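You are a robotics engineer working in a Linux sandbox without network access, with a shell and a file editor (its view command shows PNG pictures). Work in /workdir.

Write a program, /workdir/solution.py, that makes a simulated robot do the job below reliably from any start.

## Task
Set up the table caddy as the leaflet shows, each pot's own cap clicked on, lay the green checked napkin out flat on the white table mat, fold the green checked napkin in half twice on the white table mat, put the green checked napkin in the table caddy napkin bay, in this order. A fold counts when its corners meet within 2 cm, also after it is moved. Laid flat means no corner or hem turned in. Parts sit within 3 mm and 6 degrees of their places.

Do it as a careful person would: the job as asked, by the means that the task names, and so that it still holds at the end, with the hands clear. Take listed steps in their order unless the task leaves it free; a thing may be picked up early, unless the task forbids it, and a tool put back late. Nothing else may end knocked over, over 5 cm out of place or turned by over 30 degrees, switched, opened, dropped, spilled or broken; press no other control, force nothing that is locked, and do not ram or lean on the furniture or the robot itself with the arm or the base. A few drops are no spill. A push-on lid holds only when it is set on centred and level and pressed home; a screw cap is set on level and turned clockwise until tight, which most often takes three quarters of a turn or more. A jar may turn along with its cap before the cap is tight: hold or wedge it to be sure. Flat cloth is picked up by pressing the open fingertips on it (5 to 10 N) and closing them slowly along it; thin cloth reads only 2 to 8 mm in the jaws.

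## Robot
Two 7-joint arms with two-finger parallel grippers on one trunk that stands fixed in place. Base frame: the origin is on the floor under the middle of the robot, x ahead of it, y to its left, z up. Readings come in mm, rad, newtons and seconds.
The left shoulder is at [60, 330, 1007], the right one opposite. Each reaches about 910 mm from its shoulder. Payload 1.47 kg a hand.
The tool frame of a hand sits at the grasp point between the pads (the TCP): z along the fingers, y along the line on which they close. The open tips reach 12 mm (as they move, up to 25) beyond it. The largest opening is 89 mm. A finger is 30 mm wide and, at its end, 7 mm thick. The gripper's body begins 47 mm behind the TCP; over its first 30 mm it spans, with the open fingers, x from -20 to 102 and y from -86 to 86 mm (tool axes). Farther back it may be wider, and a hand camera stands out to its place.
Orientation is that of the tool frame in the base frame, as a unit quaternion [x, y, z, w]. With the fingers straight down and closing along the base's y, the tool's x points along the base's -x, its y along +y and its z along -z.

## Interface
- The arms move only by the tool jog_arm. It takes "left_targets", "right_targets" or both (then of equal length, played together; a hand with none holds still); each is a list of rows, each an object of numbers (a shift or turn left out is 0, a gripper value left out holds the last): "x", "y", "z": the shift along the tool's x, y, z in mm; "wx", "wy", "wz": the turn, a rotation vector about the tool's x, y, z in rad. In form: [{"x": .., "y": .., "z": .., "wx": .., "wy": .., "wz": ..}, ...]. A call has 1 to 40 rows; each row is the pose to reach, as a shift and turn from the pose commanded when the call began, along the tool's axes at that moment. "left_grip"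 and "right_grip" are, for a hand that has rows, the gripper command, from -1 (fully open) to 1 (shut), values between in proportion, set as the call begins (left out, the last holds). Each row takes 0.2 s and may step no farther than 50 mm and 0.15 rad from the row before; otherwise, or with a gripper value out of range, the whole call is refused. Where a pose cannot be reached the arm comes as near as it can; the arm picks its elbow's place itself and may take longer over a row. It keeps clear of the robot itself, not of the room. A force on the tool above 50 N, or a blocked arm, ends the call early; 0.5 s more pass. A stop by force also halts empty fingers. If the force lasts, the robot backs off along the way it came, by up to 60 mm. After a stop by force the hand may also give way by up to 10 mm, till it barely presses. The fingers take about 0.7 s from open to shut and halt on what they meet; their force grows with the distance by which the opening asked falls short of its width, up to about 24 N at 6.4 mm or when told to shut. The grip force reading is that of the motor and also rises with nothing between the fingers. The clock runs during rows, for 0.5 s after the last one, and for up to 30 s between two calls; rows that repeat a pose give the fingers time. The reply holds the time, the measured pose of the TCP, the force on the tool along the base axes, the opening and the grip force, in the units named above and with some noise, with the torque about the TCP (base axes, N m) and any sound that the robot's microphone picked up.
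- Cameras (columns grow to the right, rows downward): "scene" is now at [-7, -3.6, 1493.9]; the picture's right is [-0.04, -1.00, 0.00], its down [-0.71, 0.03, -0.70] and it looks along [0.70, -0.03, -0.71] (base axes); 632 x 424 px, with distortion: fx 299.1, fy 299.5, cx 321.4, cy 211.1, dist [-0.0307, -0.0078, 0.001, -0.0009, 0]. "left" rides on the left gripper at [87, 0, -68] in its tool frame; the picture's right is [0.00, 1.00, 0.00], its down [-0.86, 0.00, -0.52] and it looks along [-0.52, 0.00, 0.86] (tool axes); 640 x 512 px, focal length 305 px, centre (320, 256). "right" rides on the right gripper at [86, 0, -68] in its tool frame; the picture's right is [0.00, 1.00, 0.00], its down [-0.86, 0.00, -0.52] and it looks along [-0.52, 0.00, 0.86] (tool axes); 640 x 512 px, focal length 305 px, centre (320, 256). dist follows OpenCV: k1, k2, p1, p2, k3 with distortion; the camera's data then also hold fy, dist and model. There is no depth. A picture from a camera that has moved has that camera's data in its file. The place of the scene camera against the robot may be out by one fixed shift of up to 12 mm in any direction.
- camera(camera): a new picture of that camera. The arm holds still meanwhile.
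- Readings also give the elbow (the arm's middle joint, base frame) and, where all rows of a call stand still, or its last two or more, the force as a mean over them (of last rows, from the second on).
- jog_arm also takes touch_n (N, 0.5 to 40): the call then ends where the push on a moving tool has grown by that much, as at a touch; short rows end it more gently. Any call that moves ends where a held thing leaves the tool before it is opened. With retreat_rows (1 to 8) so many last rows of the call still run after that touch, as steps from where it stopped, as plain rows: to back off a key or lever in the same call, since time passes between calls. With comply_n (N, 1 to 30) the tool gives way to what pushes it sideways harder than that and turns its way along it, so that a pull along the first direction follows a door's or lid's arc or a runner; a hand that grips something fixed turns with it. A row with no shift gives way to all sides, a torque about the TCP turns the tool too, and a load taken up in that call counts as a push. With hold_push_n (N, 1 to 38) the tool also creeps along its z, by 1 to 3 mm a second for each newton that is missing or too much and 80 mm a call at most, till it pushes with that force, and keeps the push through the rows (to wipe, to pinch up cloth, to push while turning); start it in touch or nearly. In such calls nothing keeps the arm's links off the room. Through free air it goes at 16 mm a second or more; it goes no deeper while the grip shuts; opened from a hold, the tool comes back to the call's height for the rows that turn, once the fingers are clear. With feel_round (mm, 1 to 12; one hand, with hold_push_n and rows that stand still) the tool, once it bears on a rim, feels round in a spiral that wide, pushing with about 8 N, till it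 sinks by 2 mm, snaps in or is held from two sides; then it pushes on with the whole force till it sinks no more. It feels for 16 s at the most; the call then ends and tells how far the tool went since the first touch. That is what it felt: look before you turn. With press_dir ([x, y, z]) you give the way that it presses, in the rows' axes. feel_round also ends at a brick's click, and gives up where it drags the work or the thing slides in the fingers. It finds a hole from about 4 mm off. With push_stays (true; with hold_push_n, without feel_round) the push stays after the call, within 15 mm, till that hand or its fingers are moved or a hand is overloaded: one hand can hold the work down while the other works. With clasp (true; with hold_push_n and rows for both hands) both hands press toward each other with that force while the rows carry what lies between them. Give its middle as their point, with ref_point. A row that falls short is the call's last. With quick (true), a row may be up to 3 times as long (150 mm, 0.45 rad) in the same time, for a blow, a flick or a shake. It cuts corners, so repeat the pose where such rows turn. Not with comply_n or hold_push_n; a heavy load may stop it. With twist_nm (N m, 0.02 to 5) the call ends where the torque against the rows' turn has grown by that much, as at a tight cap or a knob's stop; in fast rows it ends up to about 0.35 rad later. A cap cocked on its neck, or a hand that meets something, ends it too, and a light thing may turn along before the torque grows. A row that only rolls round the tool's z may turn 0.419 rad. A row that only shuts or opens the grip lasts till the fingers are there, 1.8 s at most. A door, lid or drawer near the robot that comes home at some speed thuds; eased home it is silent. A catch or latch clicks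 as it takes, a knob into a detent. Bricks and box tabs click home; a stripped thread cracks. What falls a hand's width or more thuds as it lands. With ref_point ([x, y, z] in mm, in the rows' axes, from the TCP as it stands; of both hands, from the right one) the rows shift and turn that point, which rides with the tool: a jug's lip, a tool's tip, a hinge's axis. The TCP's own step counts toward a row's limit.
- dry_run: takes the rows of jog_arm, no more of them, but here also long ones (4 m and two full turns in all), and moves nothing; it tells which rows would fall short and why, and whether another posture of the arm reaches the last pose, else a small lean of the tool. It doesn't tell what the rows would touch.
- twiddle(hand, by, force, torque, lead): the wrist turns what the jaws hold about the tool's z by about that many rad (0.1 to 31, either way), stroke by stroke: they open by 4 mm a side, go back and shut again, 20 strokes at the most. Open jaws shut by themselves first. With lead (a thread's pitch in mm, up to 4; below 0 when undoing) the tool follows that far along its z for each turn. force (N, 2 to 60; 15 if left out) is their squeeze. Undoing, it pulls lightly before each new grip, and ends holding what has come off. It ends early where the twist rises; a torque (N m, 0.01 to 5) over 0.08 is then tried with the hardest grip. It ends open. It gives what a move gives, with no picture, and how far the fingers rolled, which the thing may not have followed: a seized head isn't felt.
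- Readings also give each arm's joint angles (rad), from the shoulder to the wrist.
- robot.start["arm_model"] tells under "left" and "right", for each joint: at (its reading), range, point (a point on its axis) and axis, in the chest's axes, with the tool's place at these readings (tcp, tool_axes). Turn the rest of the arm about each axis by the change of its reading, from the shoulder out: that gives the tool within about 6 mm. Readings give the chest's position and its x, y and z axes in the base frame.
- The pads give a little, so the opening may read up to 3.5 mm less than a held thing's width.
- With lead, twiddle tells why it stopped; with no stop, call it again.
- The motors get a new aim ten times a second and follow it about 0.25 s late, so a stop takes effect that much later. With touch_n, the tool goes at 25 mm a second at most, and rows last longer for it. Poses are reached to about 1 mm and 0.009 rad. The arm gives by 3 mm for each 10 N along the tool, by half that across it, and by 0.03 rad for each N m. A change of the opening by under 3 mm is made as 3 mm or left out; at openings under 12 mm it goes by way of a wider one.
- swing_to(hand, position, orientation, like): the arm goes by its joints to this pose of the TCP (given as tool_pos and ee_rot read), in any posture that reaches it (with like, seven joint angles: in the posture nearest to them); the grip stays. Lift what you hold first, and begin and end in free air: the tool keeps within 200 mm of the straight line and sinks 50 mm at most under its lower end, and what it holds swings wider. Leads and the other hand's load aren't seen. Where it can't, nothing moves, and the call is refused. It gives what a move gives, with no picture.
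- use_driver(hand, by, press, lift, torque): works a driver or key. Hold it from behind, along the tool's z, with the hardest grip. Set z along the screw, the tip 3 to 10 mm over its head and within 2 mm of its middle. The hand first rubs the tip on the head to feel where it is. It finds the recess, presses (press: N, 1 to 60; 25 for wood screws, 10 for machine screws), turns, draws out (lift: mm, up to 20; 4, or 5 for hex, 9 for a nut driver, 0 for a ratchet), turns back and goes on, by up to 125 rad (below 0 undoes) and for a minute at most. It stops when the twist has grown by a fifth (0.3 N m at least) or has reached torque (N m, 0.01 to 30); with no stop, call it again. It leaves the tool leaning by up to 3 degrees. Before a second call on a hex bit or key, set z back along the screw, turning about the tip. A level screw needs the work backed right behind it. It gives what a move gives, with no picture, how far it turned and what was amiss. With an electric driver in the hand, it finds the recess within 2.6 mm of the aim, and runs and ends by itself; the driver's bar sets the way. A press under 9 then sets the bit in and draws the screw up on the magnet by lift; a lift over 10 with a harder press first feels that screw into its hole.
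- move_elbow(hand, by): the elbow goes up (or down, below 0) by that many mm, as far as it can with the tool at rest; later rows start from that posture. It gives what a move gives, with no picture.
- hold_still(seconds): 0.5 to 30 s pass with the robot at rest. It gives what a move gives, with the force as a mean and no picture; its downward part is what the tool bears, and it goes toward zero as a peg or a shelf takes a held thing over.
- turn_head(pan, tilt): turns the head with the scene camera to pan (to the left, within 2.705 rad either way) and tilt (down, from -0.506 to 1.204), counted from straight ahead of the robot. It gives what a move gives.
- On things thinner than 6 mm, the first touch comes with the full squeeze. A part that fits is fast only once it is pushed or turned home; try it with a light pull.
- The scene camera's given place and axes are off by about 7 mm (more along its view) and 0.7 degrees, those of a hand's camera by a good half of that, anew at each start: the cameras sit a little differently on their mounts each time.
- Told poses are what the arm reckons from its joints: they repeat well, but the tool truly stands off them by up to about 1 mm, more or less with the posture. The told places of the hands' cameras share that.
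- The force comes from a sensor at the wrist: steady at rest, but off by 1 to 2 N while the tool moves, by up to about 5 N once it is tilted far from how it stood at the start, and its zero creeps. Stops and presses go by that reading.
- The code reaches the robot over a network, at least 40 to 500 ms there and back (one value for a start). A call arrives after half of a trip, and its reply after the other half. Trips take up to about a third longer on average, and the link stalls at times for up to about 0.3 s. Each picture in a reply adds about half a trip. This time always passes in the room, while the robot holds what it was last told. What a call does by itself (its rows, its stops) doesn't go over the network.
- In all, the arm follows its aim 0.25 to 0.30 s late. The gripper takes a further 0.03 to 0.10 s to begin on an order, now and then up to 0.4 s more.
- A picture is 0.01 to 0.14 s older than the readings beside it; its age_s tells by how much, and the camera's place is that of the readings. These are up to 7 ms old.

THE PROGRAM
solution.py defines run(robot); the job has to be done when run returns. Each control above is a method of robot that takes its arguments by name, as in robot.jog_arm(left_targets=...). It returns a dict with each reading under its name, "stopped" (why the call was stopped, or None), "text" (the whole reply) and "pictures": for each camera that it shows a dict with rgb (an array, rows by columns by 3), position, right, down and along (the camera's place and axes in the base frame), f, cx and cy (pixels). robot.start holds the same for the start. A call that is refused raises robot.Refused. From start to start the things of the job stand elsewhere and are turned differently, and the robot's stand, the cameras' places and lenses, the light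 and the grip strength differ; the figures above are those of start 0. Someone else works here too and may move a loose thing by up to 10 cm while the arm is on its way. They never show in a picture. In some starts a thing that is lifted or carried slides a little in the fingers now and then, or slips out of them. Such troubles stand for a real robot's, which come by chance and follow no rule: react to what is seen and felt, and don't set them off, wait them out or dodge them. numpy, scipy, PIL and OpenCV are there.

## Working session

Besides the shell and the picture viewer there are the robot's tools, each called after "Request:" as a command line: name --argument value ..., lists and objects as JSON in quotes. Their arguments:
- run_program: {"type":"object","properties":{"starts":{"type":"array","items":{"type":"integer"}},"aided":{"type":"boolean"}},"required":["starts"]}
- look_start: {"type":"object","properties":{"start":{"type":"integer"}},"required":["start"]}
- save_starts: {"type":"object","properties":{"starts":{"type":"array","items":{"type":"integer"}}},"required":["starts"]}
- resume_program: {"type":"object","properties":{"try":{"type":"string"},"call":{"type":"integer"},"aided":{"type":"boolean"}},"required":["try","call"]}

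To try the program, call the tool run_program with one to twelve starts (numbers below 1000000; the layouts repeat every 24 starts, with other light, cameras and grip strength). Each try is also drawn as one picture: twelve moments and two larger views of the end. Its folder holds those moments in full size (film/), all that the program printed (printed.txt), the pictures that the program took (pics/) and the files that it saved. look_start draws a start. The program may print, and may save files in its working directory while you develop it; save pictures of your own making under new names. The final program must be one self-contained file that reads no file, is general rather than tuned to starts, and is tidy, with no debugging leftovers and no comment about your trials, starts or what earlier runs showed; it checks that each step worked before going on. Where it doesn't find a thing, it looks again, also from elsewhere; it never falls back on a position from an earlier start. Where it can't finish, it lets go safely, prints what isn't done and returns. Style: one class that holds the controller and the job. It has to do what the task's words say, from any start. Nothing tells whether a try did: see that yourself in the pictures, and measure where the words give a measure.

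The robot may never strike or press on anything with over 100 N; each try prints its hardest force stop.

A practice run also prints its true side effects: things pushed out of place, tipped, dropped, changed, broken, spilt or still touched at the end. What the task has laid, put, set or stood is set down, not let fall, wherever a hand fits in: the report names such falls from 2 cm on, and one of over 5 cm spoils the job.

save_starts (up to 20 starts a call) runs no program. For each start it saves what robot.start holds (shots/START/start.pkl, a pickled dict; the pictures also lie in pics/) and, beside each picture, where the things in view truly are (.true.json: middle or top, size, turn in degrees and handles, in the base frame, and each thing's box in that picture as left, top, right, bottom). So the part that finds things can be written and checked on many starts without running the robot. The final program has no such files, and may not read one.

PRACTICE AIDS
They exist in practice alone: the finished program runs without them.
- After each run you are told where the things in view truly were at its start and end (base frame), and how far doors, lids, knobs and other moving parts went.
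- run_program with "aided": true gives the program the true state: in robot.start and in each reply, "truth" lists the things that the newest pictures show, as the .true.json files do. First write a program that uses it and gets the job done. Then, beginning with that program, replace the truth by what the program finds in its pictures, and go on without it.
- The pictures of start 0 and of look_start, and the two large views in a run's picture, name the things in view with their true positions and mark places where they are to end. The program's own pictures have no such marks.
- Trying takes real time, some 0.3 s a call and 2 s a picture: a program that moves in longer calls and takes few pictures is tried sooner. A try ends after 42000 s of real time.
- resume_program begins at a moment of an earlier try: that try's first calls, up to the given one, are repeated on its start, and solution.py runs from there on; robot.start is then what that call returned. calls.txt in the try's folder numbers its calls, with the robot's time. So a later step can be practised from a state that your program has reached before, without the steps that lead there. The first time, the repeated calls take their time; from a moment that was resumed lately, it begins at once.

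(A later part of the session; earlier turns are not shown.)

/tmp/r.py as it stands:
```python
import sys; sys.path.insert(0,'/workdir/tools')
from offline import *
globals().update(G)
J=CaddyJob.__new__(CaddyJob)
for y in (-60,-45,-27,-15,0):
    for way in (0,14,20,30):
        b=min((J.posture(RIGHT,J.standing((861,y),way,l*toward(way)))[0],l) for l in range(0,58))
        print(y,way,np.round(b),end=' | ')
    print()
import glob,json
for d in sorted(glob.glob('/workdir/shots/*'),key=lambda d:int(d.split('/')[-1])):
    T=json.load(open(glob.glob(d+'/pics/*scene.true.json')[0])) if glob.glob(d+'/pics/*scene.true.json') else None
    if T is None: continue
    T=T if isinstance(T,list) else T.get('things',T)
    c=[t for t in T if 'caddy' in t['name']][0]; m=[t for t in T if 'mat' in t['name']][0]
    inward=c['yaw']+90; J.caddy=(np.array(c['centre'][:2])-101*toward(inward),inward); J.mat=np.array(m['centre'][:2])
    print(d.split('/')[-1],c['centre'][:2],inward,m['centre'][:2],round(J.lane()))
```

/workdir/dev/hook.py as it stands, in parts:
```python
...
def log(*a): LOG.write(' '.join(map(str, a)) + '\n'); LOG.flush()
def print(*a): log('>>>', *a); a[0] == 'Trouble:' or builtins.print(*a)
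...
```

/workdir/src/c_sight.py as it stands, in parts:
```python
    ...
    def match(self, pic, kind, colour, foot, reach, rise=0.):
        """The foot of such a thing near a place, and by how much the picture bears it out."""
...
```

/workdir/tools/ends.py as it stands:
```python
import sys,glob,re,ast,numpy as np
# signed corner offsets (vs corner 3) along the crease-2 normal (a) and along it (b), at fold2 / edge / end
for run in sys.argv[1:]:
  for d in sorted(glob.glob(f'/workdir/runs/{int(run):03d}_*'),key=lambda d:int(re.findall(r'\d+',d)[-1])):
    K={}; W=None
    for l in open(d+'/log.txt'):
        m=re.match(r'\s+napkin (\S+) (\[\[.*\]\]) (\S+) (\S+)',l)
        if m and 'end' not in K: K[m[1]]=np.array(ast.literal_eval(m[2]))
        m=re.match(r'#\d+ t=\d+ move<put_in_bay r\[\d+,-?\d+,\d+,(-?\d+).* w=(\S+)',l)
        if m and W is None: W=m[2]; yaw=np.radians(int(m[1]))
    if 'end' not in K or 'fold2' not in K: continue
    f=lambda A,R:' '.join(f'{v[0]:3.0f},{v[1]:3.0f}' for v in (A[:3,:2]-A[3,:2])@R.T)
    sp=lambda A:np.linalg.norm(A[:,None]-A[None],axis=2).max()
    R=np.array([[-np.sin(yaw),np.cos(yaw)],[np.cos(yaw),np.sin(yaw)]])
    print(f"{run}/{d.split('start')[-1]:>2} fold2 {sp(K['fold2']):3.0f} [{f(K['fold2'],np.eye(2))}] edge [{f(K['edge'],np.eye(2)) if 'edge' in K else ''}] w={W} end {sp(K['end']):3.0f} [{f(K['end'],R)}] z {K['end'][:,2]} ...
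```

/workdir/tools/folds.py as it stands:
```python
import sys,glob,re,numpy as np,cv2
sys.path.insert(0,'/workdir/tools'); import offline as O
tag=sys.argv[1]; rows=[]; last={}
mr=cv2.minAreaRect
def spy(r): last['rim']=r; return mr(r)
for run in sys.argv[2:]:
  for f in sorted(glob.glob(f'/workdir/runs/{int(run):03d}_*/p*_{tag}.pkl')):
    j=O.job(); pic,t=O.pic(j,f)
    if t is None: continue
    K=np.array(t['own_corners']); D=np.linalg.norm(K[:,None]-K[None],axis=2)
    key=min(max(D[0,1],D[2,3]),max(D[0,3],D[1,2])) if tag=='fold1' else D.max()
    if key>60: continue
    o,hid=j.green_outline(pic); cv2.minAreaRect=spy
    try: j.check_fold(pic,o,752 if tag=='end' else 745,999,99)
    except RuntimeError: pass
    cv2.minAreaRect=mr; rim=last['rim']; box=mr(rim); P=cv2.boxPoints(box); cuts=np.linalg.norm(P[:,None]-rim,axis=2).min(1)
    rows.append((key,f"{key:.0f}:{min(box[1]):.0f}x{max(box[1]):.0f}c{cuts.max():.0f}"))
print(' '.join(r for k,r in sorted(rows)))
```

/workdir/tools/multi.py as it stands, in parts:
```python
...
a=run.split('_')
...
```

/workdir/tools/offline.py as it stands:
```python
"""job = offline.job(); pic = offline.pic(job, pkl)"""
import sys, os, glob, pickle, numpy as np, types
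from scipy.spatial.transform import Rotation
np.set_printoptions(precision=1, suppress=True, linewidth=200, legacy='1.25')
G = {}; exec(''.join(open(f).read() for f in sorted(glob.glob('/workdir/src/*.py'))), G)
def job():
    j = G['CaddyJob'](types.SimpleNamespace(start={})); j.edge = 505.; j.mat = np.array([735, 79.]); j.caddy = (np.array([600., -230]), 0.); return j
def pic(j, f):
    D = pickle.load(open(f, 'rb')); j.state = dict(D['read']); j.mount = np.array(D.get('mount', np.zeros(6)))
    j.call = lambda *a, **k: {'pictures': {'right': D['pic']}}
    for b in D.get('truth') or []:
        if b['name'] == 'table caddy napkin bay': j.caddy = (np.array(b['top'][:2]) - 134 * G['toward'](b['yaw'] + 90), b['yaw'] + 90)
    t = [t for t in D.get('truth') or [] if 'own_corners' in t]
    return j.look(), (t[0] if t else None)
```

```bash
cd /workdir && sed -i "s/m\['centre'\]/m.get('top',m.get('centre'))/g" /tmp/r.py && python3 /tmp/r.py | tail -n +6 | awk '{printf "%s; ", $0} END {print ""}'; cat tools/multi.py | head -30; python3 tools/multi.py 36_103 3 0.8 ortho laid^ flat^ 'laid$' 2>&1 | tail -3
```

```text
0 [688.0, -230.0] -6.0 [735.0, 79.0] 84; 1 [696.0, -240.0] 12.0 [735.0, 79.0] 84; 2 [729.0, -226.0] -8.0 [735.0, 79.0] 84; 3 [700.0, -219.0] -10.0 [735.0, 79.0] 89; 4 [713.0, -215.0] 7.0 [735.0, 79.0] 87; 5 [733.0, -250.0] -1.0 [735.0, 79.0] 84; 6 [692.0, -217.0] 8.0 [735.0, 79.0] 87; 7 [702.0, -218.0] 19.0 [735.0, 79.0] 108; 8 [725.0, -229.0] 8.0 [735.0, 79.0] 84; 9 [723.0, -243.0] -3.0 [735.0, 79.0] 84; 10 [707.0, -222.0] -1.0 [735.0, 79.0] 84; 11 [711.0, -233.0] 6.0 [735.0, 79.0] 84; 12 [705.0, -260.0] -3.0 [735.0, 79.0] 84; 13 [696.0, -250.0] 1.0 [735.0, 79.0] 84; 14 [698.0, -219.0] 6.0 [735.0, 79.0] 84; 15 [704.0, -222.0] -6.0 [735.0, 79.0] 84; 16 [732.0,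 -216.0] -12.0 [735.0, 79.0] 96; 17 [688.0, -218.0] -14.0 [735.0, 79.0] 98; 18 [731.0, -244.0] -1.0 [735.0, 79.0] 84; 19 [696.0, -233.0] -15.0 [735.0, 79.0] 85; 20 [739.0, -227.0] -9.0 [735.0, 79.0] 84; 21 [723.0, -235.0] -5.0 [735.0, 79.0] 84; 22 [706.0, -224.0] -2.0 [735.0, 79.0] 84; 23 [719.0, -264.0] 1.0 [735.0, 79.0] 84; 
import sys,glob,pickle,cv2,numpy as np,re
sys.path.insert(0,'/workdir/tools')
from geo import *
# multi.py run cols scale mode idx...   (mode: raw | ortho) rows=idx, cols=starts
run=sys.argv[1]; cols=int(sys.argv[2]); sc=float(sys.argv[3]); mode=sys.argv[4]
a=run.split('_')
ds=sorted(glob.glob(f'/workdir/runs/{int(a[0]):03d}_*'),key=lambda d:int(re.findall(r'\d+',d)[-1]))
if len(a)>1: ds=[d for d in ds if d.split('start')[-1] in a[1:]]
ims=[]
for key in sys.argv[5:]:
  for d in ds:
    fs=sorted(glob.glob(d+'/p[0-9]*.pkl'),key=lambda f:int(re.findall(r'/p(\d+)',f)[-1]))
    if key.lstrip('-').isdigit(): sel=[fs[int(key)-(int(key)>0)]] if abs(int(key))<=len(fs) else []
    elif key.endswith('^'): sel=[f for f in fs if key[:-1] in f.split('/')[-1]][:1]
    elif key.endswith('$'): sel=[f for f in fs if key[:-1] in f.split('/')[-1]][-1:]
    else: sel=[f for f in fs if key in f.split('/')[-1]]
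    for f in sel:
        D=pickle.load(open(f,'rb'))
        if mode!='raw':
            box=(490,950,-130,450) if mode=='ortho' else tuple(map(int,mode.split(',')))
            c=ortho(D['pic'],*box,743,sc)[:,:,::-1].copy()
            for t in D.get('truth') or []:
                for i,q in enumerate(t.get('own_corners',[])):
                    uv=(int((box[3]-q[1])*sc),int((box[1]-q[0])*sc)); cv2.circle(c,uv,3,(0,0,255),-1); cv2.putText(c,str(i),uv,0,0.5,(0,0,255),1)
        else:
            im=D['pic']['rgb'][:,:,::-1]
            c=np.zeros((512,640,3),np.uint8); c[:im.shape[0],:im.shape[1]]=im
            c=cv2.resize(c,None,fx=sc,fy=sc,interpolation=cv2.INTER_CUBIC if sc>1 else cv2.INTER_AREA)
        cv2.putText(c,d.split('start')[-1]+' '+f.split('/')[-1][:-4],(4,16),0,0.55,(0,255,255),1); ims.append(c)
while len(ims)%cols: ims.append(ims[0]*0)
```

View /workdir/view/a.png

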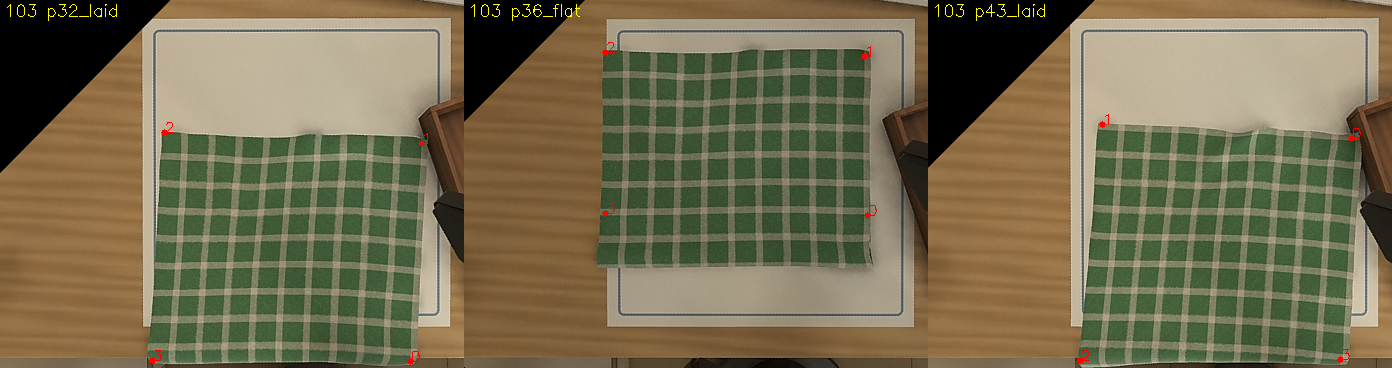

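```bash
cd /workdir && echo fold2; python3 tools/folds.py fold2 26 28 29 31 32 36; echo end; python3 tools/folds.py end 24 26 28 29 31 36; echo fold1; python3 tools/folds.py fold1 26 28 29 31 32 36; grep -h "napkin flat" runs/036_*/log.txt | cut -c1-130; python3 tools/ends.py 26 28 29 31 36 | cut -c1-150
```

```text
fold2
6:168x169c9 6:169x170c6 7:168x173c9 7:170x171c8 7:166x169c6 7:167x170c9 7:167x171c6 7:170x172c5 7:168x169c7 8:166x170c7 8:170x173c9 8:168x169c7 8:168x168c8 9:167x172c8 9:167x171c8 9:170x170c8 9:165x168c8 9:168x172c6 10:169x169c6 10:166x168c7 10:170x170c8 11:169x170c6 11:171x172c6 11:168x168c6 11:168x168c6 11:168x172c6 11:170x170c7 12:167x170c8 12:169x170c6 12:164x168c6 12:168x170c9 13:172x182c17 13:169x173c8 13:172x172c10 14:169x170c6 14:170x170c7 15:169x171c7 15:168x172c10 15:169x169c8 16:168x168c7 16:170x172c15 16:170x171c10 16:168x170c9 16:171x171c7 17:169x174c7 17:168x168c6 17:169x174c16 17:169x170c7 19:168x170c7 20:172x174c12 20:172x174c13 21:170x174c11 22:168x174c13 22:169x172c9 23:169x174c16 23:172x174c24 23:169x178c12 24:172x174c14 24:170x174c13 24:170x172c11 24:170x174c15 25:165x174c11 36:191x192c61 41:179x187c24 45:172x188c25 45:182x185c26 47:172x180c39 49:163x195c52 51:179x186c22 51:171x180c18 58:182x198c55 58:177x178c23 59:174x188c24
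end
4:170x175c8 5:170x173c7 6:169x174c7 7:169x170c5 7:170x171c6 8:170x171c7 9:171x174c8 9:173x174c9 9:172x173c8 10:173x177c10 10:172x178c9 10:173x175c14 10:171x172c8 10:172x173c6 11:171x175c8 11:172x178c10 12:172x173c8 12:172x173c7 12:172x176c18 12:172x177c10 13:164x168c7 13:172x177c11 13:171x171c7 14:173x174c8 14:175x179c11 15:174x174c9 15:171x184c14 16:172x176c10 17:172x177c12 17:172x176c10 17:172x178c10 18:173x179c11 18:174x176c10 18:174x187c19 19:174x179c14 20:172x180c10 23:176x180c14 30:168x173c16 33:170x181c6 36:171x183c24 37:167x170c15 37:167x171c14 44:167x174c26 47:166x184c12 47:185x190c27 58:182x204c36
fold1
3:166x330c13 3:169x333c7 3:190x332c16 3:169x330c7 4:168x330c7 4:169x333c6 5:166x330c6 5:168x332c7 5:169x331c7 5:169x332c10 6:169x330c6 6:169x332c7 6:169x333c8 6:169x333c7 6:170x337c10 6:167x333c8 6:168x330c7 6:167x337c14 6:168x330c10 6:172x332c10 6:168x332c7 7:168x330c6 7:174x335c13 7:168x332c9 7:169x333c7 7:168x330c7 7:173x333c10 7:171x337c9 7:176x335c15 7:168x332c7 8:180x334c12 8:168x332c7 8:171x334c9 8:172x334c8 8:172x335c8 8:166x333c7 8:168x332c7 8:169x334c9 8:171x332c9 8:168x334c7 8:167x332c8 8:175x333c11 8:169x334c9 8:174x335c12 8:169x338c11 8:169x335c9 9:167x333c7 9:171x333c8 9:168x330c7 9:168x334c10 9:169x333c10 9:170x336c8 9:170x332c7 9:168x336c8 9:186x332c17 10:168x334c8 10:169x334c9 10:174x337c13 11:174x332c14 12:169x334c8 13:178x343c14 14:170x332c14 27:180x342c23 30:175x360c27 36:162x340c12
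   napkin flat [[556.0, -74.0, 741.0], [889.0, -73.0, 743.0], [888.0, 253.0, 741.0], [552.0, 256.0, 741.0]] 0.99 749.0
   napkin flat [[552.0, -71.0, 741.0], [882.0, -74.0, 746.0], [886.0, 254.0, 741.0], [550.0, 259.0, 741.0]] 0.98 747.0
   napkin flat [[555.0, -72.0, 741.0], [886.0, -73.0, 743.0], [885.0, 254.0, 742.0], [549.0, 256.0, 741.0]] 0.98 749.0
   napkin flat [[681.0, -54.0, 741.0], [880.0, -51.0, 751.0], [885.0, 273.0, 741.0], [683.0, 273.0, 741.0]] 0.8 751.0
   napkin flat [[555.0, -71.0, 741.0], [885.0, -72.0, 741.0], [886.0, 254.0, 741.0], [549.0, 259.0, 741.0]] 0.99 747.0
   napkin flat [[557.0, -74.0, 741.0], [889.0, -71.0, 744.0], [885.0, 254.0, 743.0], [550.0, 254.0, 741.0]] 0.98 752.0
   napkin flat [[554.0, -74.0, 741.0], [887.0, -77.0, 742.0], [885.0, 253.0, 741.0], [549.0, 256.0, 741.0]] 0.98 748.0
   napkin flat [[555.0, -71.0, 741.0], [888.0, -72.0, 742.0], [886.0, 255.0, 741.0], [550.0, 260.0, 741.0]] 0.98 749.0
   napkin flat [[555.0, -75.0, 741.0], [888.0, -75.0, 741.0], [883.0, 251.0, 741.0], [546.0, 254.0, 741.0]] 0.98 749.0
   napkin flat [[558.0, -74.0, 744.0], [890.0, -76.0, 742.0], [888.0, 254.0, 741.0], [552.0, 255.0, 741.0]] 0.99 750.0
   napkin flat [[552.0, -72.0, 741.0], [880.0, -71.0, 751.0], [885.0, 249.0, 743.0], [549.0, 259.0, 741.0]] 0.98 751.0
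   napkin flat [[554.0, -63.0, 741.0], [883.0, -62.0, 752.0], [885.0, 265.0, 741.0], [548.0, 270.0, 741.0]] 0.98 752.0
26/ 0 fold2   6 [  3,  1   1,  5   0, -1] edge [  2,  1   1,  4   0, -1] w=4.1 end   5 [ -1, -2  -2, -5   1, -0] z [750. 749. 748. 747.]
26/ 1 fold2  21 [ -5, 13   7, 13  -6, -2] edge [ -4, 13   7, 13  -5, -2] w=3.7 end  13 [ -4,-12   3, -7   2, -5] z [752. 757. 750. 747.]
26/ 2 fold2  24 [ -1, 10  13, 13  -6, -2] edge [ -3,-13 -13,-13   6,  3] w=2.8 end 118 [-74,-81 -89,-77 -68,-90] z [748. 748. 747. 746.]
26/ 3 fold2   9 [ -9, -1   0,  0  -5, -1] edge [ -9, -1   0,  0  -4, -1] w=3.2 end  30 [ -3, 30   2, 29   3, 30] z [750. 748. 747. 747.]
26/ 4 fold2  23 [ -3, 13  10, 14  -6, -3] edge [ -3, 13  10, 14  -7, -3] w=3.2 end  13 [ -3,-10   6, -8   1,  2] z [750. 750. 748. 747.]
26/ 5 fold2   6 [ -4,  1   2,  1  -1, -1] edge [ -2, -6  -3, -3   0,  0] w=3.1 end   4 [  1,  0  -1,  0  -3,  0] z [750. 749. 748. 747.]
26/ 6 fold2  15 [ -3,  0   8,  4  -5, -3] edge [ -2,  0   8,  4  -4, -3] w=3.2 end   6 [ -2, -3   5, -4   0, -2] z [749. 748. 747. 747.]
26/ 7 fold2  24 [  3, 11  14, 12  -5, -2] edge [  3, 10  13, 11  -5, -3] w=3.3 end  15 [  1,-10  12, -8   2, -2] z [749. 748. 747. 747.]
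26/ 8 fold2  10 [ -3,  2   7,  1  -3, -1] edge [ -1, -6  -8,  0   2,  0] w=4.1 end  17 [  1, -8 -15, -6  -8, -3] z [749. 750. 747. 746.]
26/ 9 fold2  16 [ -6,  4  -8, 13  -4, -1] edge [ -6,  4  -8, 14  -4, -1] w=3.2 end  37 [ -5, 36   1, 35   7, 30] z [753. 757. 751. 751.]
26/10 fold2   7 [ -6, -1  -1, -4  -3, -3] edge [ -7, -2  -2, -4  -4, -3] w=3.2 end  64 [  4, 58   5, 44   7,  3] z [774. 746. 747. 747.]
26/11 fold2  12 [-12,  1  -8,  1  -4,  0] edge [  6, -3   4, -2   1,  1] w=3.4 end  13 [ 12, -4   8, -2   2,  0] z [749. 749. 748. 747.]
28/12 fold2   7 [ -5,  4  -1,  3  -4, -1] edge [ -7,  4  -2,  3  -5, -1] w=3.5 end  11 [  7, -8   8, -6   1, -0] z [747. 748. 749. 750.]
28/13 fold2   8 [ -4, -4   4, -4  -3, -4] edge [ -4, -4   4, -3  -2, -4] w=3.6 end  12 [ 10, -7   9, -0   3,  3] z [747. 748. 748. 749.]
28/14 fold2   9 [ -8, -2  -9,  1  -3, -2] edge [ -8, -1  -9,  1  -3, -1] w=3.1 end  58 [ 35,-45  -2, -2   4, -0] z [759. 747. 747. 748.]
28/17 fold2  11 [ -8,  7  -8,  5  -2,  2] edge [ -8,  7  -8,  5  -1,  2] w=4.0 end  15 [ 11, -7   8, -3  -2,  1] z [747. 748. 748. 749.]
28/19 fold2  10 [ -6,  4   4,  3  -1, -1] edge [ -6,  5   5,  4  -1,  0] w=3.2 end  18 [ 10, -7  -1,  4  -2,  6] z [747. 747. 747. 749.]
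28/20 fold2  12 [-11, -2   0,  1  -2, -3] edge [-12, -3   0,  1  -2, -4] w=9.1 end 167 [ 18,-12 -139, 44 -28, 65] z [748. 742. 741. 747.]
28/21 fold2  13 [-13,  1 -12, -2  -2, -1] edge [-13,  1 -12, -1  -2, -1] w=2.9 end  23 [ 12,-13  -3,  4   0,  5] z [747. 747. 748. 749.]
28/22 fold2   9 [ -7,  2  -1,  4   0, -1] edge [ -7,  1  -1,  4   1, -2] w=3.6 end  11 [  8, -5   6, -1   2,  4] z [747. 748. 749. 750.]
29/51 fold2  11 [  4,  2  11,  2   4,  2] edge [  3,  1  11,  2   4,  1] w=3.2 end  14 [ -8, -6   4,  0   1,  2] z [747. 747. 748. 748.]
29/55 fold2  13 [  2,  2  13,  0   9,  1] edge [  1,  2  13,  0   9,  1] w=3.2 end   8 [ -3, -2   4, -4   5, -5] z [747. 747. 748. 750.]
31/61 fold2   7 [ -1,  4   5,  0   2, -2] edge [ -2,  4   4,  0   2, -2] w=3.6 end  12 [ -6, -6  -1, -4   3,  0] z [747. 747. 751. 752.]
31/64 fold2  14 [ -7,  3   6, -1  -1, -1] edge [ -7,  3   6, -1   0, -2] w=3.6 end  10 [ -7, -7  -2, -9   2, -1] z [747. 747. 748. 749.]
31/65 fold2  22 [ -8, -2  14, -4  -4, -1] edge [ -8, -2  14, -3  -4, -1] w=3.2 end  44 [-12,-42  -6,-43   2, -1] z [747. 747. 748. 749.]
31/66 fold2   8 [ -5, -6  -1, -5  -1, -2] edge [ -5, -7  -1, -5  -1, -2] w=3.5 end  17 [-11,-13  -5, -7   1, -1] z [747. 747. 747. 748.]
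31/68 fold2  25 [ -1,  5  24,  6  18,  3] edge [  0,  6  22,  5  17,  4] w=2.8 end  14 [ -4, -3  10,  3  10, -1] z [747. 747. 748. 749.]
31/70 fold2   7 [ -5,  3   0,  3  -1, -2] edge [ -5,  3   0,  2  -1, -3] w=3.6 end   9 [ -6, -6  -5, -6   2, -3] z [747. 748. 748. 749.]
31/71 fold2  12 [ -4, -6   7, -2  -3, -1] edge [ -5, -6   6, -3  -2, -1] w=3.6 end  20 [-11,-12   1, -9   2,  2] z [747. 747. 751. 751.]
36/93 fold2   8 [  4,  3   8,  0   1, -1] edge [  4,  3   9,  0   1, -2] w=3.2 end  12 [ -4,-11   1, -6   4, -5] z [747. 747. 748. 749.]
36/94 fold2  17 [  3,  3  12,  5  -3, -2] edge [  3,  3  12,  5  -3, -2] w=2.7 end  18 [ -6,-11   8, -0   4, -2] z [747. 747. 750. 751.]
36/95 fold2  16 [ -9, -3   6,  1  -2, -2] edge [-10, -3   6,  1  -3, -2] w=3.5 end  17 [-10,-12   2, -4   3, -1] z [747. 747. 748. 749.]
36/96 fold2  16 [ -5,  0  11,  2  -1, -3] edge [ -5,  0  11,  2  -1, -3] w=3.2 end  10 [ -4, -8   1, -8   2, -0] z [747. 747. 750. 751.]
36/97 fold2  12 [  4,  5  10,  5   0, -2] edge [  4,  4   9,  5   0, -3] w=3.6 end  19 [  2,  6  -4,  5   6,  0] z [747. 762. 764. 765.]
36/98 fold2  17 [ -8, -2   8,  2  -2, -2] edge [ -9, -2   7,  2  -2, -2] w=3.5 end  18 [ -8,-15  -2, -9   2, -2] z [747. 749. 749. 751.]
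36/99 fold2  11 [ -6,  2   3,  6  -3, -1] edge [ -6,  2   4,  6  -2, -1] w=3.6 end  10 [ -4, -1  -1,  0   2,  2] z [747. 753. 754. 754.]
36/100 fold2  63 [-62, -1 -41,  1  -2, -2] edge [-61, -1 -40,  1  -2, -2] w=2.9 end  12 [  2, -1  11,  2  11,  4] z [747. 747. 748. 750.]
36/101 fold2   9 [  1,  4   6,  2  -1, -4] edge [  0,  4   5,  2   0, -4] w=3.6 end  16 [ -6,-13   2, -4   4, -1] z [747. 749. 750. 751.]
36/102 fold2  16 [  8, 13  10,  8   1, -1] edge [  8, 13  10,  8   1, -2] w=3.4 end   9 [ -4, -7  -1, -3   3, -2] z [747. 748. 748. 749.]
36/104 fold2  15 [  1, 13   4,  3  -1, -1] edge [  0, 12   3,  4  -1, -1] w=3.5 end   9 [ -5, -6   2,  0   2, -2] z [747. 747. 748. 749.]
```

```bash
cd /workdir && for s in 93 96 98 100 102 104; do ls runs/036_start$s/p*.pkl | sed 's/.*\/p//; s/.pkl//' | sort -n | tail -8 | tr '\n' ' '; echo; done; python3 tools/multi.py 36_93 4 0.75 ortho 57 58 59 60 >/dev/null; cp view/a.png view/b1.png;  python3 tools/multi.py 36_98 4 0.75 ortho -4 -3 -2 -1; cp view/a.png view/b2.png; python3 tools/multi.py 36_100 4 0.75 ortho -6 -5 -4 -3;  python3 -c "
import cv2,numpy as np
cv2.imwrite('view/a.png',np.vstack([cv2.imread(f'view/{n}.png') for n in ('b1','b2','a')]))"
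```

```text
54_look_down 55_look_down 56_fetched 57_look_down 58_kite 59_kite 60_kite 61_kite 
56_look_down 57_fetched 58_look_down 59_kite 60_kite 61_kite 62_kite 63_kite 
53_look_down 54_look_down 55_look_down 56_fetched 57_look_down 58_kite 59_kite 60_kite 
48_look_down 49_look_down 50_fetched 51_look_down 52_kite 53_kite 54_kite 55_kite 
56_look_down 57_look_down 58_fetched 59_look_down 60_kite 61_kite 62_kite 63_kite 
59_look_down 60_look_down 61_fetched 62_look_down 63_kite 64_kite 65_kite 66_kite 
```

View /workdir/view/a.png

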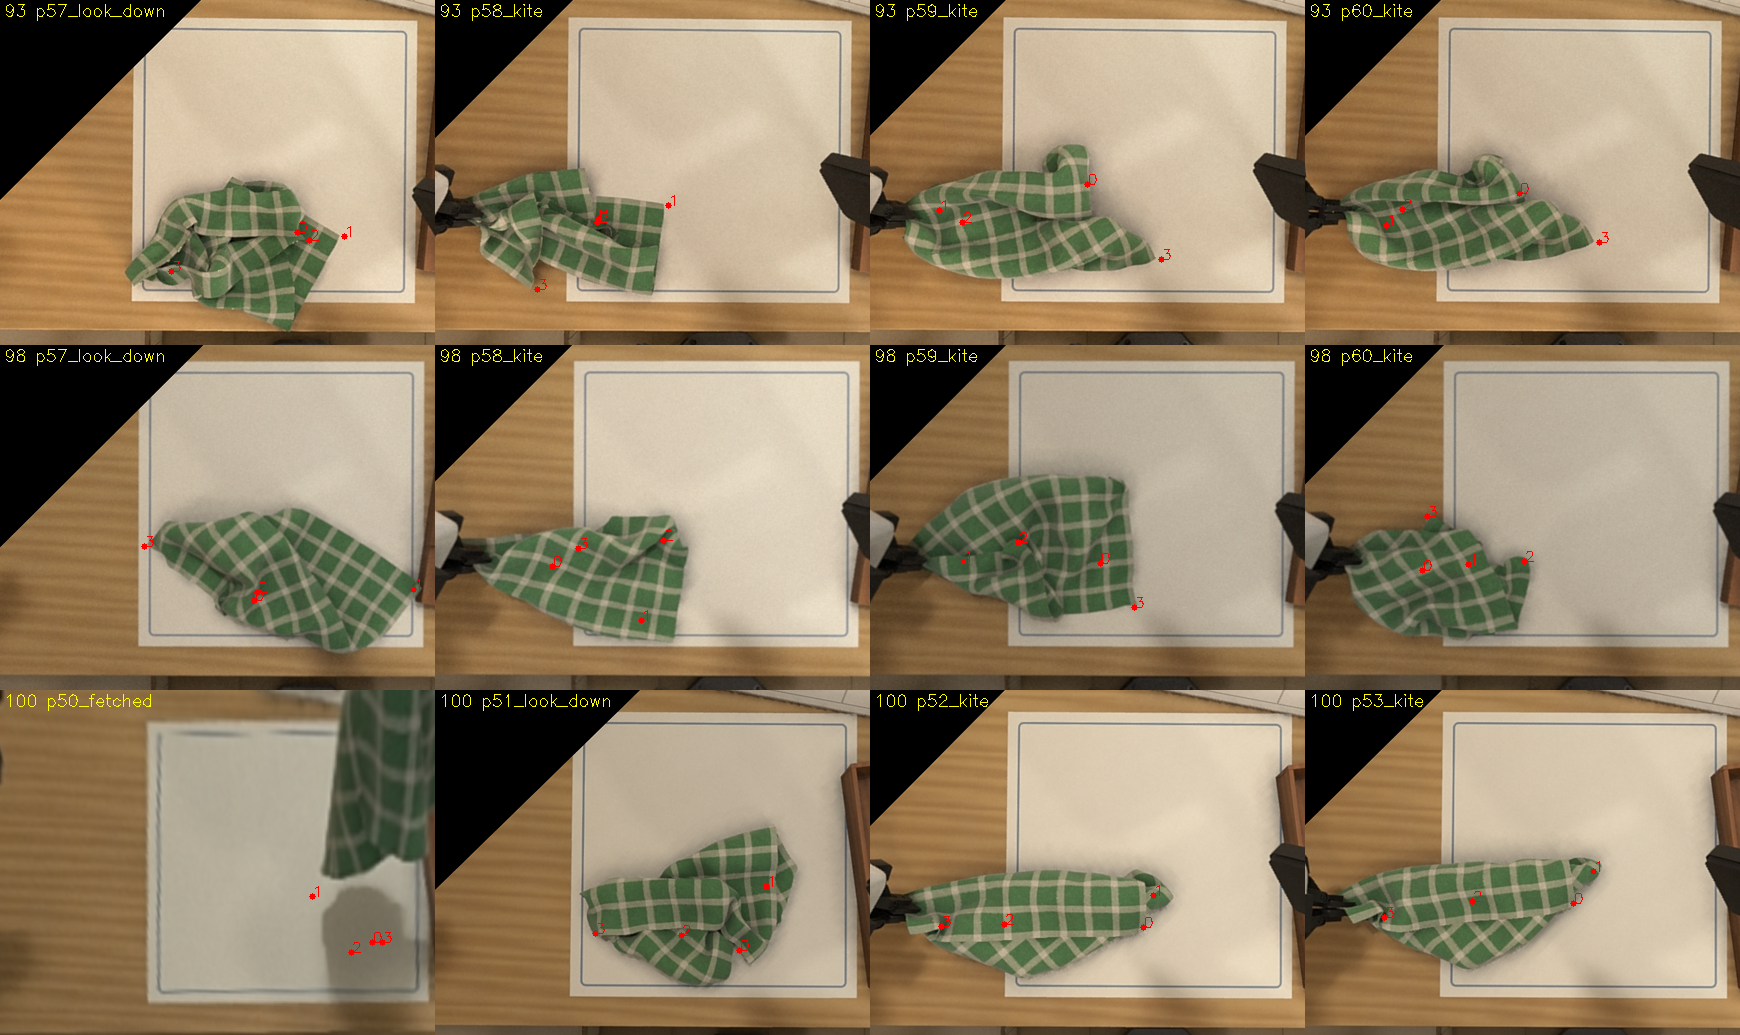

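```bash
cd /workdir && sed -n '/ROUND/,$p' runs/036_start98/log.txt | cut -c1-170 | head -60; ls runs/036_start98/film | head -20
```

```text
   ROUND
#235 t=492 move<look_down r[684,111,1008,45,22,22] w=89.0 Fz=0.5 e=-231
   look p51_look_down after #236
   napkin look_down [[691.0, -141.0, 747.0], [698.0, -136.0, 749.0], [705.0, -133.0, 749.0], [707.0, -135.0, 751.0]] 0.27 761.0
#237 t=494 move<look_down r[681,46,1008,45,22,22] w=89.0 Fz=0.6 e=-265
   look p52_look_down after #238
   napkin look_down [[691.0, -141.0, 747.0], [698.0, -136.0, 749.0], [705.0, -133.0, 749.0], [707.0, -135.0, 751.0]] 0.27 761.0
#239 t=496 move<look_down r[682,111,1007,45,22,22] w=89.0 Fz=0.6 e=-232
   look p53_look_down after #240
   napkin look_down [[691.0, -141.0, 747.0], [698.0, -136.0, 749.0], [705.0, -133.0, 749.0], [707.0, -135.0, 751.0]] 0.27 761.0
#241 t=498 move<look_down r[548,45,1007,45,7,11] w=89.0 Fz=0.7 e=-265
   look p54_look_down after #242
   napkin look_down [[691.0, -141.0, 747.0], [698.0, -136.0, 749.0], [705.0, -133.0, 749.0], [707.0, -135.0, 751.0]] 0.27 761.0
#243 t=500 move<look_down r[681,-264,1007,45,15,21] w=89.0 Fz=0.3 e=-341
   look p55_look_down after #244
   napkin look_down [[691.0, -141.0, 747.0], [698.0, -136.0, 749.0], [705.0, -133.0, 749.0], [707.0, -135.0, 751.0]] 0.27 761.0
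#245 t=503 move<hover r[708,-171,756,-9,0,0] w=33.3 Fz=0.3 e=-258
#246 t=505 shift<press_on r[710,-171,751,-9,0,0] w=33.3 Fz=2.3 e=-258
#247 t=506 shift<press_on r[709,-171,750,-9,0,0] w=33.3 Fz=4.1 e=-258
#248 t=508 shift<pinch r[709,-171,751,-9,0,0] w=1.9 Fz=4.3 e=-258
#249 t=509 shift<pinch r[708,-171,774,-9,0,0] w=1.9 Fz=0.2 e=-260
#250 t=514 move<fetch r[626,-52,1190,60,21,11] w=1.9 Fz=0.4 e=-280
   napkin fetched [[612.0, 27.0, 913.0], [625.0, -125.0, 795.0], [620.0, 21.0, 924.0], [618.0, -34.0, 1173.0]] 0.16 1209.0
#251 t=517 move<lay_down r[626,200,773,60,16,15] w=1.9 Fz=0.5 e=-154
#252 t=519 shift<grip r[626,200,774,60,16,15] w=57.6 Fz=0.4 e=-154
#253 t=520 shift<rise r[626,200,881,60,16,15] w=57.6 Fz=0.2 e=-166
#254 t=522 swing<park r[601,-329,960,0,-4,0] w=57.6 Fz=0.7 e=-330
#255 t=526 move<look_down r[618,43,1006,45,20,21] w=89.0 Fz=0.4 e=-277
   look p57_look_down after #256
   napkin look_down [[610.0, 111.0, 741.0], [624.0, -101.0, 756.0], [620.0, 107.0, 741.0], [681.0, 258.0, 741.0]] 0.37 800.0
#257 t=528 swing<park r[600,-329,961,0,-3,0] w=89.0 Fz=0.5 e=-329
#258 t=532 move<hover l[603,135,755,120,0,0] w=44.2 Fz=0.3 e=230
#259 t=534 shift<press_on l[604,135,742,120,0,0] w=44.2 Fz=1.4 e=228
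#260 t=535 shift<press_on l[604,135,742,120,0,0] w=44.2 Fz=7.1 e=228
#261 t=537 shift<pinch l[605,135,743,120,0,0] w=3.2 Fz=7.3 e=227
#262 t=538 shift<pinch l[603,136,763,120,0,0] w=3.2 Fz=-0.1 e=231
#263 t=540 move<take_tip l[642,113,901,120,0,0] w=3.2 Fz=-0.3 e=238
#264 t=546 move<trail l[661,372,771,60,0,0] w=3.2 Fz=0.1 e=321
#265 t=549 move<look_down r[643,77,1007,45,22,22] w=89.0 Fz=0.6 e=-260
   look p58_kite after #266
   napkin kite [[655.0, 294.0, 741.0], [583.0, 175.0, 741.0], [690.0, 145.0, 741.0], [679.0, 259.0, 740.0]] 0.29 800.0
   KITE 259
#267 t=551 shift<grip l[661,372,771,60,0,0] w=57.6 Fz=0.1 e=321
#268 t=553 shift<rise l[661,372,879,60,0,0] w=57.6 Fz=-0.1 e=322
#269 t=555 swing<park l[681,390,900,0,0,0] w=57.6 Fz=0.0 e=345
#270 t=557 swing<park r[601,-328,960,0,-4,0] w=89.0 Fz=0.4 e=-328
#271 t=564 move<hover l[575,144,757,-170,0,0] w=43.5 Fz=0.1 e=328
#272 t=565 shift<press_on l[575,144,742,-170,0,0] w=43.5 Fz=1.4 e=327
#273 t=566 shift<press_on l[575,144,741,-170,0,0] w=44.2 Fz=7.1 e=327
#274 t=568 shift<pinch l[576,144,743,-170,0,0] w=1.9 Fz=8.2 e=328
#275 t=569 shift<pinch l[574,145,763,-170,0,0] w=1.6 Fz=0.2 e=330
#276 t=571 move<take_tip l[609,171,901,-170,0,0] w=1.6 Fz=0.0 e=336
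#277 t=580 move<trail l[661,251,909,62,6,-2] w=1.6 Fz=-0.2 e=311
#278 t=582 move<trail l[661,373,770,60,0,0] w=1.6 Fz=-0.1 e=340
#279 t=584 move<look_down r[643,80,1007,45,22,22] w=88.3 Fz=0.4 e=-258
   look p59_kite after #280
   napkin kite [[659.0, 143.0, 741.0], [662.0, 326.0, 745.0], [687.0, 252.0, 759.0], [600.0, 97.0, 743.0]] 0.38 783.0
   KITE 278
#281 t=587 shift<grip l[661,374,769,60,0,0] w=57.6 Fz=0.2 e=341
#282 t=588 shift<rise l[661,374,881,60,0,0] w=57.6 Fz=0.1 e=339
00_0s.png
01_40s.png
02_75s.png
03_120s.png
04_173s.png
05_244s.png
06_307s.png
07_427s.png
08_468s.png
09_484s.png
10_546s.png
11_640s.png
```

```bash
cd /workdir && cat > tools/d01.py <<'E'
import sys,glob,re,ast,numpy as np
for run in sys.argv[1:]:
  for d in sorted(glob.glob(f'/workdir/runs/{int(run):03d}_*'),key=lambda d:int(re.findall(r'\d+',d)[-1])):
    K={}; W=None
    for l in open(d+'/log.txt'):
        m=re.match(r'\s+napkin (\S+) (\[\[.*\]\]) (\S+) (\S+)',l)
        if m and 'fold2' not in K: K[m[1]]=np.array(ast.literal_eval(m[2]))
        m=re.match(r'#\d+ t=\d+ shift<scoop l\[(.*?)\] w=(\S+) .* r\[(.*?)\] w=(\S+)',l)
        if m and W is None: W=(m[2],m[4])
    if 'fold2' not in K or 'edge2' not in K: continue
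    E=K['edge2']; near=np.argsort(E[:,0])[:2]; far=np.argsort(E[:,0])[2:]
    F=K['fold2']; near=near[np.argsort(E[near,2])]   # lower first
    a,b=near; f=lambda v:','.join(f'{x:3.0f}' for x in v)
    sp=np.linalg.norm(F[:,None]-F[None],axis=2).max()
    m=F[far].mean(0)
    print(f"{run}/{d.split('start')[-1]:>3} {a}{b} f1 {f((K['fold1'][b]-K['fold1'][a]))} trn {f(K['turned'][b]-K['turned'][a])} edge lo {f(E[a]-[505,E[far,1].mean(),740])} hi {f(E[b]-[505,E[far,1].mean(),740])} | lo {f(F[a]-m)} hi {f(F[b]-m)} far {f((F[far[0]]-F[far[1]])[:2])} mv {f((m-E[far].mean(0))[:2])} = {sp:.0f} {W[0]} {W[1]}")
E
python3 tools/d01.py 28 29 31 32 36
```

```text
28/ 12 10 f1  -5,  5, -2 trn   4,  5, -2 edge lo -21, -4, -6 hi -16,  2, -6 | lo   1,  4,  1 hi  -3,  4,  2 far  -4, -1 mv  -2, -1 = 7 2.0 2.0
28/ 13 01 f1   4, -6,  3 trn  -7, -3,  3 edge lo -14,  6, -5 hi -21,  4, -1 | lo  -2, -2,  3 hi   6, -2,  1 far  -3, -4 mv   1,  0 = 8 2.0 2.0
28/ 14 01 f1   1, -3,  3 trn  -3, -1,  3 edge lo -16, -0, -6 hi -20, -2, -4 | lo  -6, -1,  2 hi  -8,  2,  2 far  -3, -2 mv  -0, -0 = 9 2.0 2.0
28/ 15 01 f1   0, -2,  9 trn  -3,  0,  9 edge lo -12,-12, -1 hi -17,-12,  7 | lo  -6,  1, 11 hi   2, 10,  1 far  -3, -2 mv   2,  0 = 16 2.3 2.1
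28/ 17 01 f1   5,  0,  6 trn   0, -5,  6 edge lo -14,  3, -9 hi -18, -3, -4 | lo  -7,  6,  2 hi  -7,  4,  2 far  -2,  2 mv  -2, -2 = 11 2.4 2.0
28/ 18 03 f1 -10, 14,  0 trn  13, 11,  0 edge lo -28,-11, -5 hi -15, -2, -5 | lo  12, -6, -1 hi   0, 14,  2 far -16,  1 mv   4,-10 = 23 2.0 2.0
28/ 19 01 f1   6, -6,  1 trn  -7, -6,  1 edge lo -14,  2, -3 hi -20, -4, -2 | lo  -6,  4,  2 hi   4,  4,  0 far  -1, -1 mv   0, -1 = 10 11.6 2.0
28/ 20 01 f1   2, -5,  3 trn  -5, -2,  3 edge lo -14,  5, -5 hi -19,  3, -3 | lo -10, -0,  3 hi   1,  2,  1 far  -2, -3 mv   4,  2 = 12 1.9 1.9
28/ 21 01 f1   6, -2,  5 trn  -2, -5,  6 edge lo -16, 10, -6 hi -19,  6, -2 | lo -12,  2,  3 hi -11, -2,  2 far  -2, -1 mv  -2, -1 = 13 2.0 2.0
28/ 22 01 f1   7,  1,  5 trn   1, -5,  6 edge lo -15,  8, -7 hi -18,  4,  4 | lo  -7,  2,  4 hi  -1,  4,  2 far   0,  1 mv  -2, -1 = 9 2.4 2.0
29/ 51 10 f1  -3,  8, -2 trn   8,  2, -1 edge lo -21,  2, -3 hi -13,  5, -3 | lo  10,  6,  2 hi  -2,  2,  2 far  -5, -3 mv   0, -0 = 14 2.4 2.0
29/ 55 10 f1  -3,  9, -2 trn   9,  3, -2 edge lo -19, -5,  1 hi -11, -2,  1 | lo  12,  6, -0 hi  -8,  6,  2 far  -5, -3 mv   2, -2 = 19 2.2 2.2
29/ 59 01 f1   3, -5,  1 trn  -6, -3,  1 edge lo -12,  2, -2 hi -19,  0, -1 | lo -16,  2,  2 hi  -2,  8,  1 far  -3, -3 mv   2,  0 = 17 2.1 2.1
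31/ 60 10 f1  -3,  7, -2 trn   9,  3, -2 edge lo -19,-17,  0 hi -10,-14,  0 | lo  22,  7,  0 hi   6,  6,  2 far  -3, -2 mv   0, -1 = 24 1.9 1.9
31/ 61 10 f1  -5,  2, -2 trn   3,  3, -2 edge lo -21, -6, -6 hi -17, -3, -6 | lo   4,  1,  0 hi  -2,  5,  2 far  -2,  2 mv   0, -1 = 7 2.1 2.1
31/ 64 01 f1   5, -7,  2 trn  -8, -6,  2 edge lo -14,  0, -5 hi -22, -6, -4 | lo  -6,  4,  2 hi   6, -0,  2 far  -1, -1 mv   0, -1 = 14 10.0 2.0
31/ 65 10 f1  -7,  5,  0 trn   7,  4,  0 edge lo -20, -8, -5 hi -14, -4, -4 | lo  16, -4,  0 hi  -6, -2,  2 far  -4, -1 mv  -0,  0 = 22 10.9 1.9
31/ 66 01 f1   1, -3,  7 trn  -3, -1,  6 edge lo -13,  2, -7 hi -18,  0, -3 | lo  -4, -5,  2 hi  -0, -4,  1 far  -1, -2 mv   0, -0 = 8 1.9 1.9
31/ 68 10 f1   0,  6,  0 trn   5,  0,  0 edge lo -16, -8, -5 hi -11, -8, -3 | lo  16,  8,  4 hi   2, -0,  2 far  -4, -3 mv  -1,  0 = 20 2.0 2.0
31/ 70 01 f1   2, -3,  6 trn  -6,  0,  6 edge lo -14, -0, -5 hi -20, -0, -2 | lo  -4,  4,  3 hi   0,  4,  1 far  -1, -2 mv  -2, -2 = 7 2.2 2.2
31/ 71 10 f1   0,  3, -1 trn   3, -1,  0 edge lo -18, -6,-10 hi -15, -6, -9 | lo   8, -2,  3 hi  -2, -6,  2 far  -3, -1 mv  13,  4 = 12 1.9 1.9
32/ 72 01 f1   1, -5,  1 trn  -6, -1,  1 edge lo -10,  0,  0 hi -16, -1,  2 | lo -12,  2,  3 hi   4,  5,  0 far  -2, -2 mv   4,  1 = 17 2.1 2.1
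32/ 74 01 f1   5, -5,  1 trn  -4, -4,  0 edge lo -16, -1, -8 hi -22, -6, -5 | lo  -5,  4,  2 hi   6,  6,  1 far   0, -3 mv  -2, -2 = 11 10.3 1.9
32/ 75 01 f1   1, -4,  5 trn  -5, -1,  5 edge lo -13, -2, -4 hi -18, -2, -2 | lo  -5,  2,  2 hi  -2,  4,  2 far  -2, -1 mv  -3, -2 = 7 1.9 1.9
32/ 76 01 f1   4,  2,  3 trn   2, -4,  3 edge lo -21, 10,-11 hi -22,  6, -4 | lo  -2,  4,  2 hi  -2,  2,  2 far  -5,  3 mv  -4, -3 = 7 2.0 2.0
32/ 77 01 f1   6, -3,  2 trn  -3, -6,  2 edge lo -18,  9, -6 hi -21,  3, -4 | lo  -8,  2,  2 hi  -6, -0,  2 far  -1,  3 mv  -1, -0 = 9 2.0 2.0
32/ 78 01 f1   3, -6,  4 trn  -6, -2,  4 edge lo -14,-15, -4 hi -19,-16, -3 | lo   2, 10,  3 hi  14, 16,  0 far  -2, -1 mv  -4, -2 = 22 2.3 2.0
32/ 80 01 f1   8, -1,  1 trn   0, -8,  1 edge lo -16, -4, -9 hi -20,-12, -3 | lo   2,  3,  4 hi   7,  0,  0 far   0,  0 mv  10,  4 = 7 10.9 1.9
32/ 81 10 f1  -3,  5, -1 trn   6,  1, -2 edge lo -18, -4, -5 hi -13, -3, -4 | lo   5,  1,  0 hi  -9, -4,  2 far   0,  2 mv  -2, -2 = 15 1.9 1.9
32/ 82 10 f1  -3,  0, -1 trn   3,  1,  0 edge lo -17, -7, -6 hi -14, -6, -6 | lo   6,  4,  2 hi   0, -2,  3 far  -1, -1 mv   1,  0 = 8 2.0 2.0
32/ 83 10 f1  -8,  0,  0 trn   5, -1,  0 edge lo -17,  2, -9 hi -14,  0, -8 | lo   2,  8,  4 hi  -4,  2,  3 far  -1,  1 mv   4,  0 = 10 2.1 2.1
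36/ 93 01 f1   3, -2,  4 trn  -1, -3,  4 edge lo -20,  3,-11 hi -24,  0, -8 | lo   4,  4,  2 hi   8,  0,  0 far  -1,  1 mv   0,  2 = 8 2.3 2.0
36/ 94 10 f1  -1,  7, -2 trn   9, -1, -2 edge lo -23, -6, -7 hi -16, -6, -6 | lo  14,  6,  0 hi   4,  4,  2 far  -3, -2 mv  -2, -2 = 17 2.0 2.0
36/ 95 01 f1   2, -4,  1 trn  -5, -2,  1 edge lo -17, -3, -7 hi -23, -4, -4 | lo  -8, -2,  2 hi   7,  2,  1 far  -2, -2 mv   0,  0 = 16 2.0 2.0
36/ 96 10 f1  -3,  7,  0 trn   7,  3,  0 edge lo -21, -7,-13 hi -17, -3,-10 | lo  12,  4,  4 hi  -4,  2,  3 far  -1, -3 mv  20,  4 = 16 10.8 2.0
36/ 97 01 f1   4, -4,  2 trn  -6, -1,  2 edge lo -18, -2,-11 hi -25, -3,-10 | lo   4,  6,  2 hi  10,  6,  0 far   0,  2 mv  -2, -1 = 12 12.3 2.1
36/ 98 01 f1  -3, -2, 11 trn  -3,  3, 11 edge lo -20, -1, -7 hi -24, -2, -4 | lo  -7, -1,  2 hi   9,  3,  1 far  -2, -2 mv  22,  6 = 17 12.8 1.9
36/ 99 01 f1   3,  1, 11 trn  -3, -1, 11 edge lo -16,  2, -8 hi -22,  2, 10 | lo  -4,  2,  4 hi   4,  6,  0 far  -3, -1 mv   2,  1 = 11 2.1 2.3
36/100 01 f1   0, -1,  3 trn  -4,  3,  3 edge lo -18, -6,-11 hi -25, -3, -5 | lo -61,  0,  9 hi -40,  2, 13 far  -2, -2 mv   9,  2 = 63 12.2 2.2
36/101 01 f1   2, -2,  7 trn  -4, -2,  7 edge lo -20,  4, -8 hi -26,  2, -5 | lo   2,  6,  2 hi   6,  4,  0 far  -1, -4 mv   2,  0 = 9 10.5 2.1
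36/102 01 f1   6,  0,  3 trn  -1, -7,  3 edge lo -19,  4, -8 hi -22, -2, -4 | lo   8, 14,  2 hi  10,  8, -0 far  -1,  1 mv  -4, -2 = 16 9.9 1.9
36/104 10 f1  -7,  1,  0 trn   0,  6,  0 edge lo -18,  8,-16 hi -17, 12,-16 | lo   4,  4,  8 hi   2, 14,  4 far  -1, -1 mv  -2, -3 = 15 2.1 2.4
```

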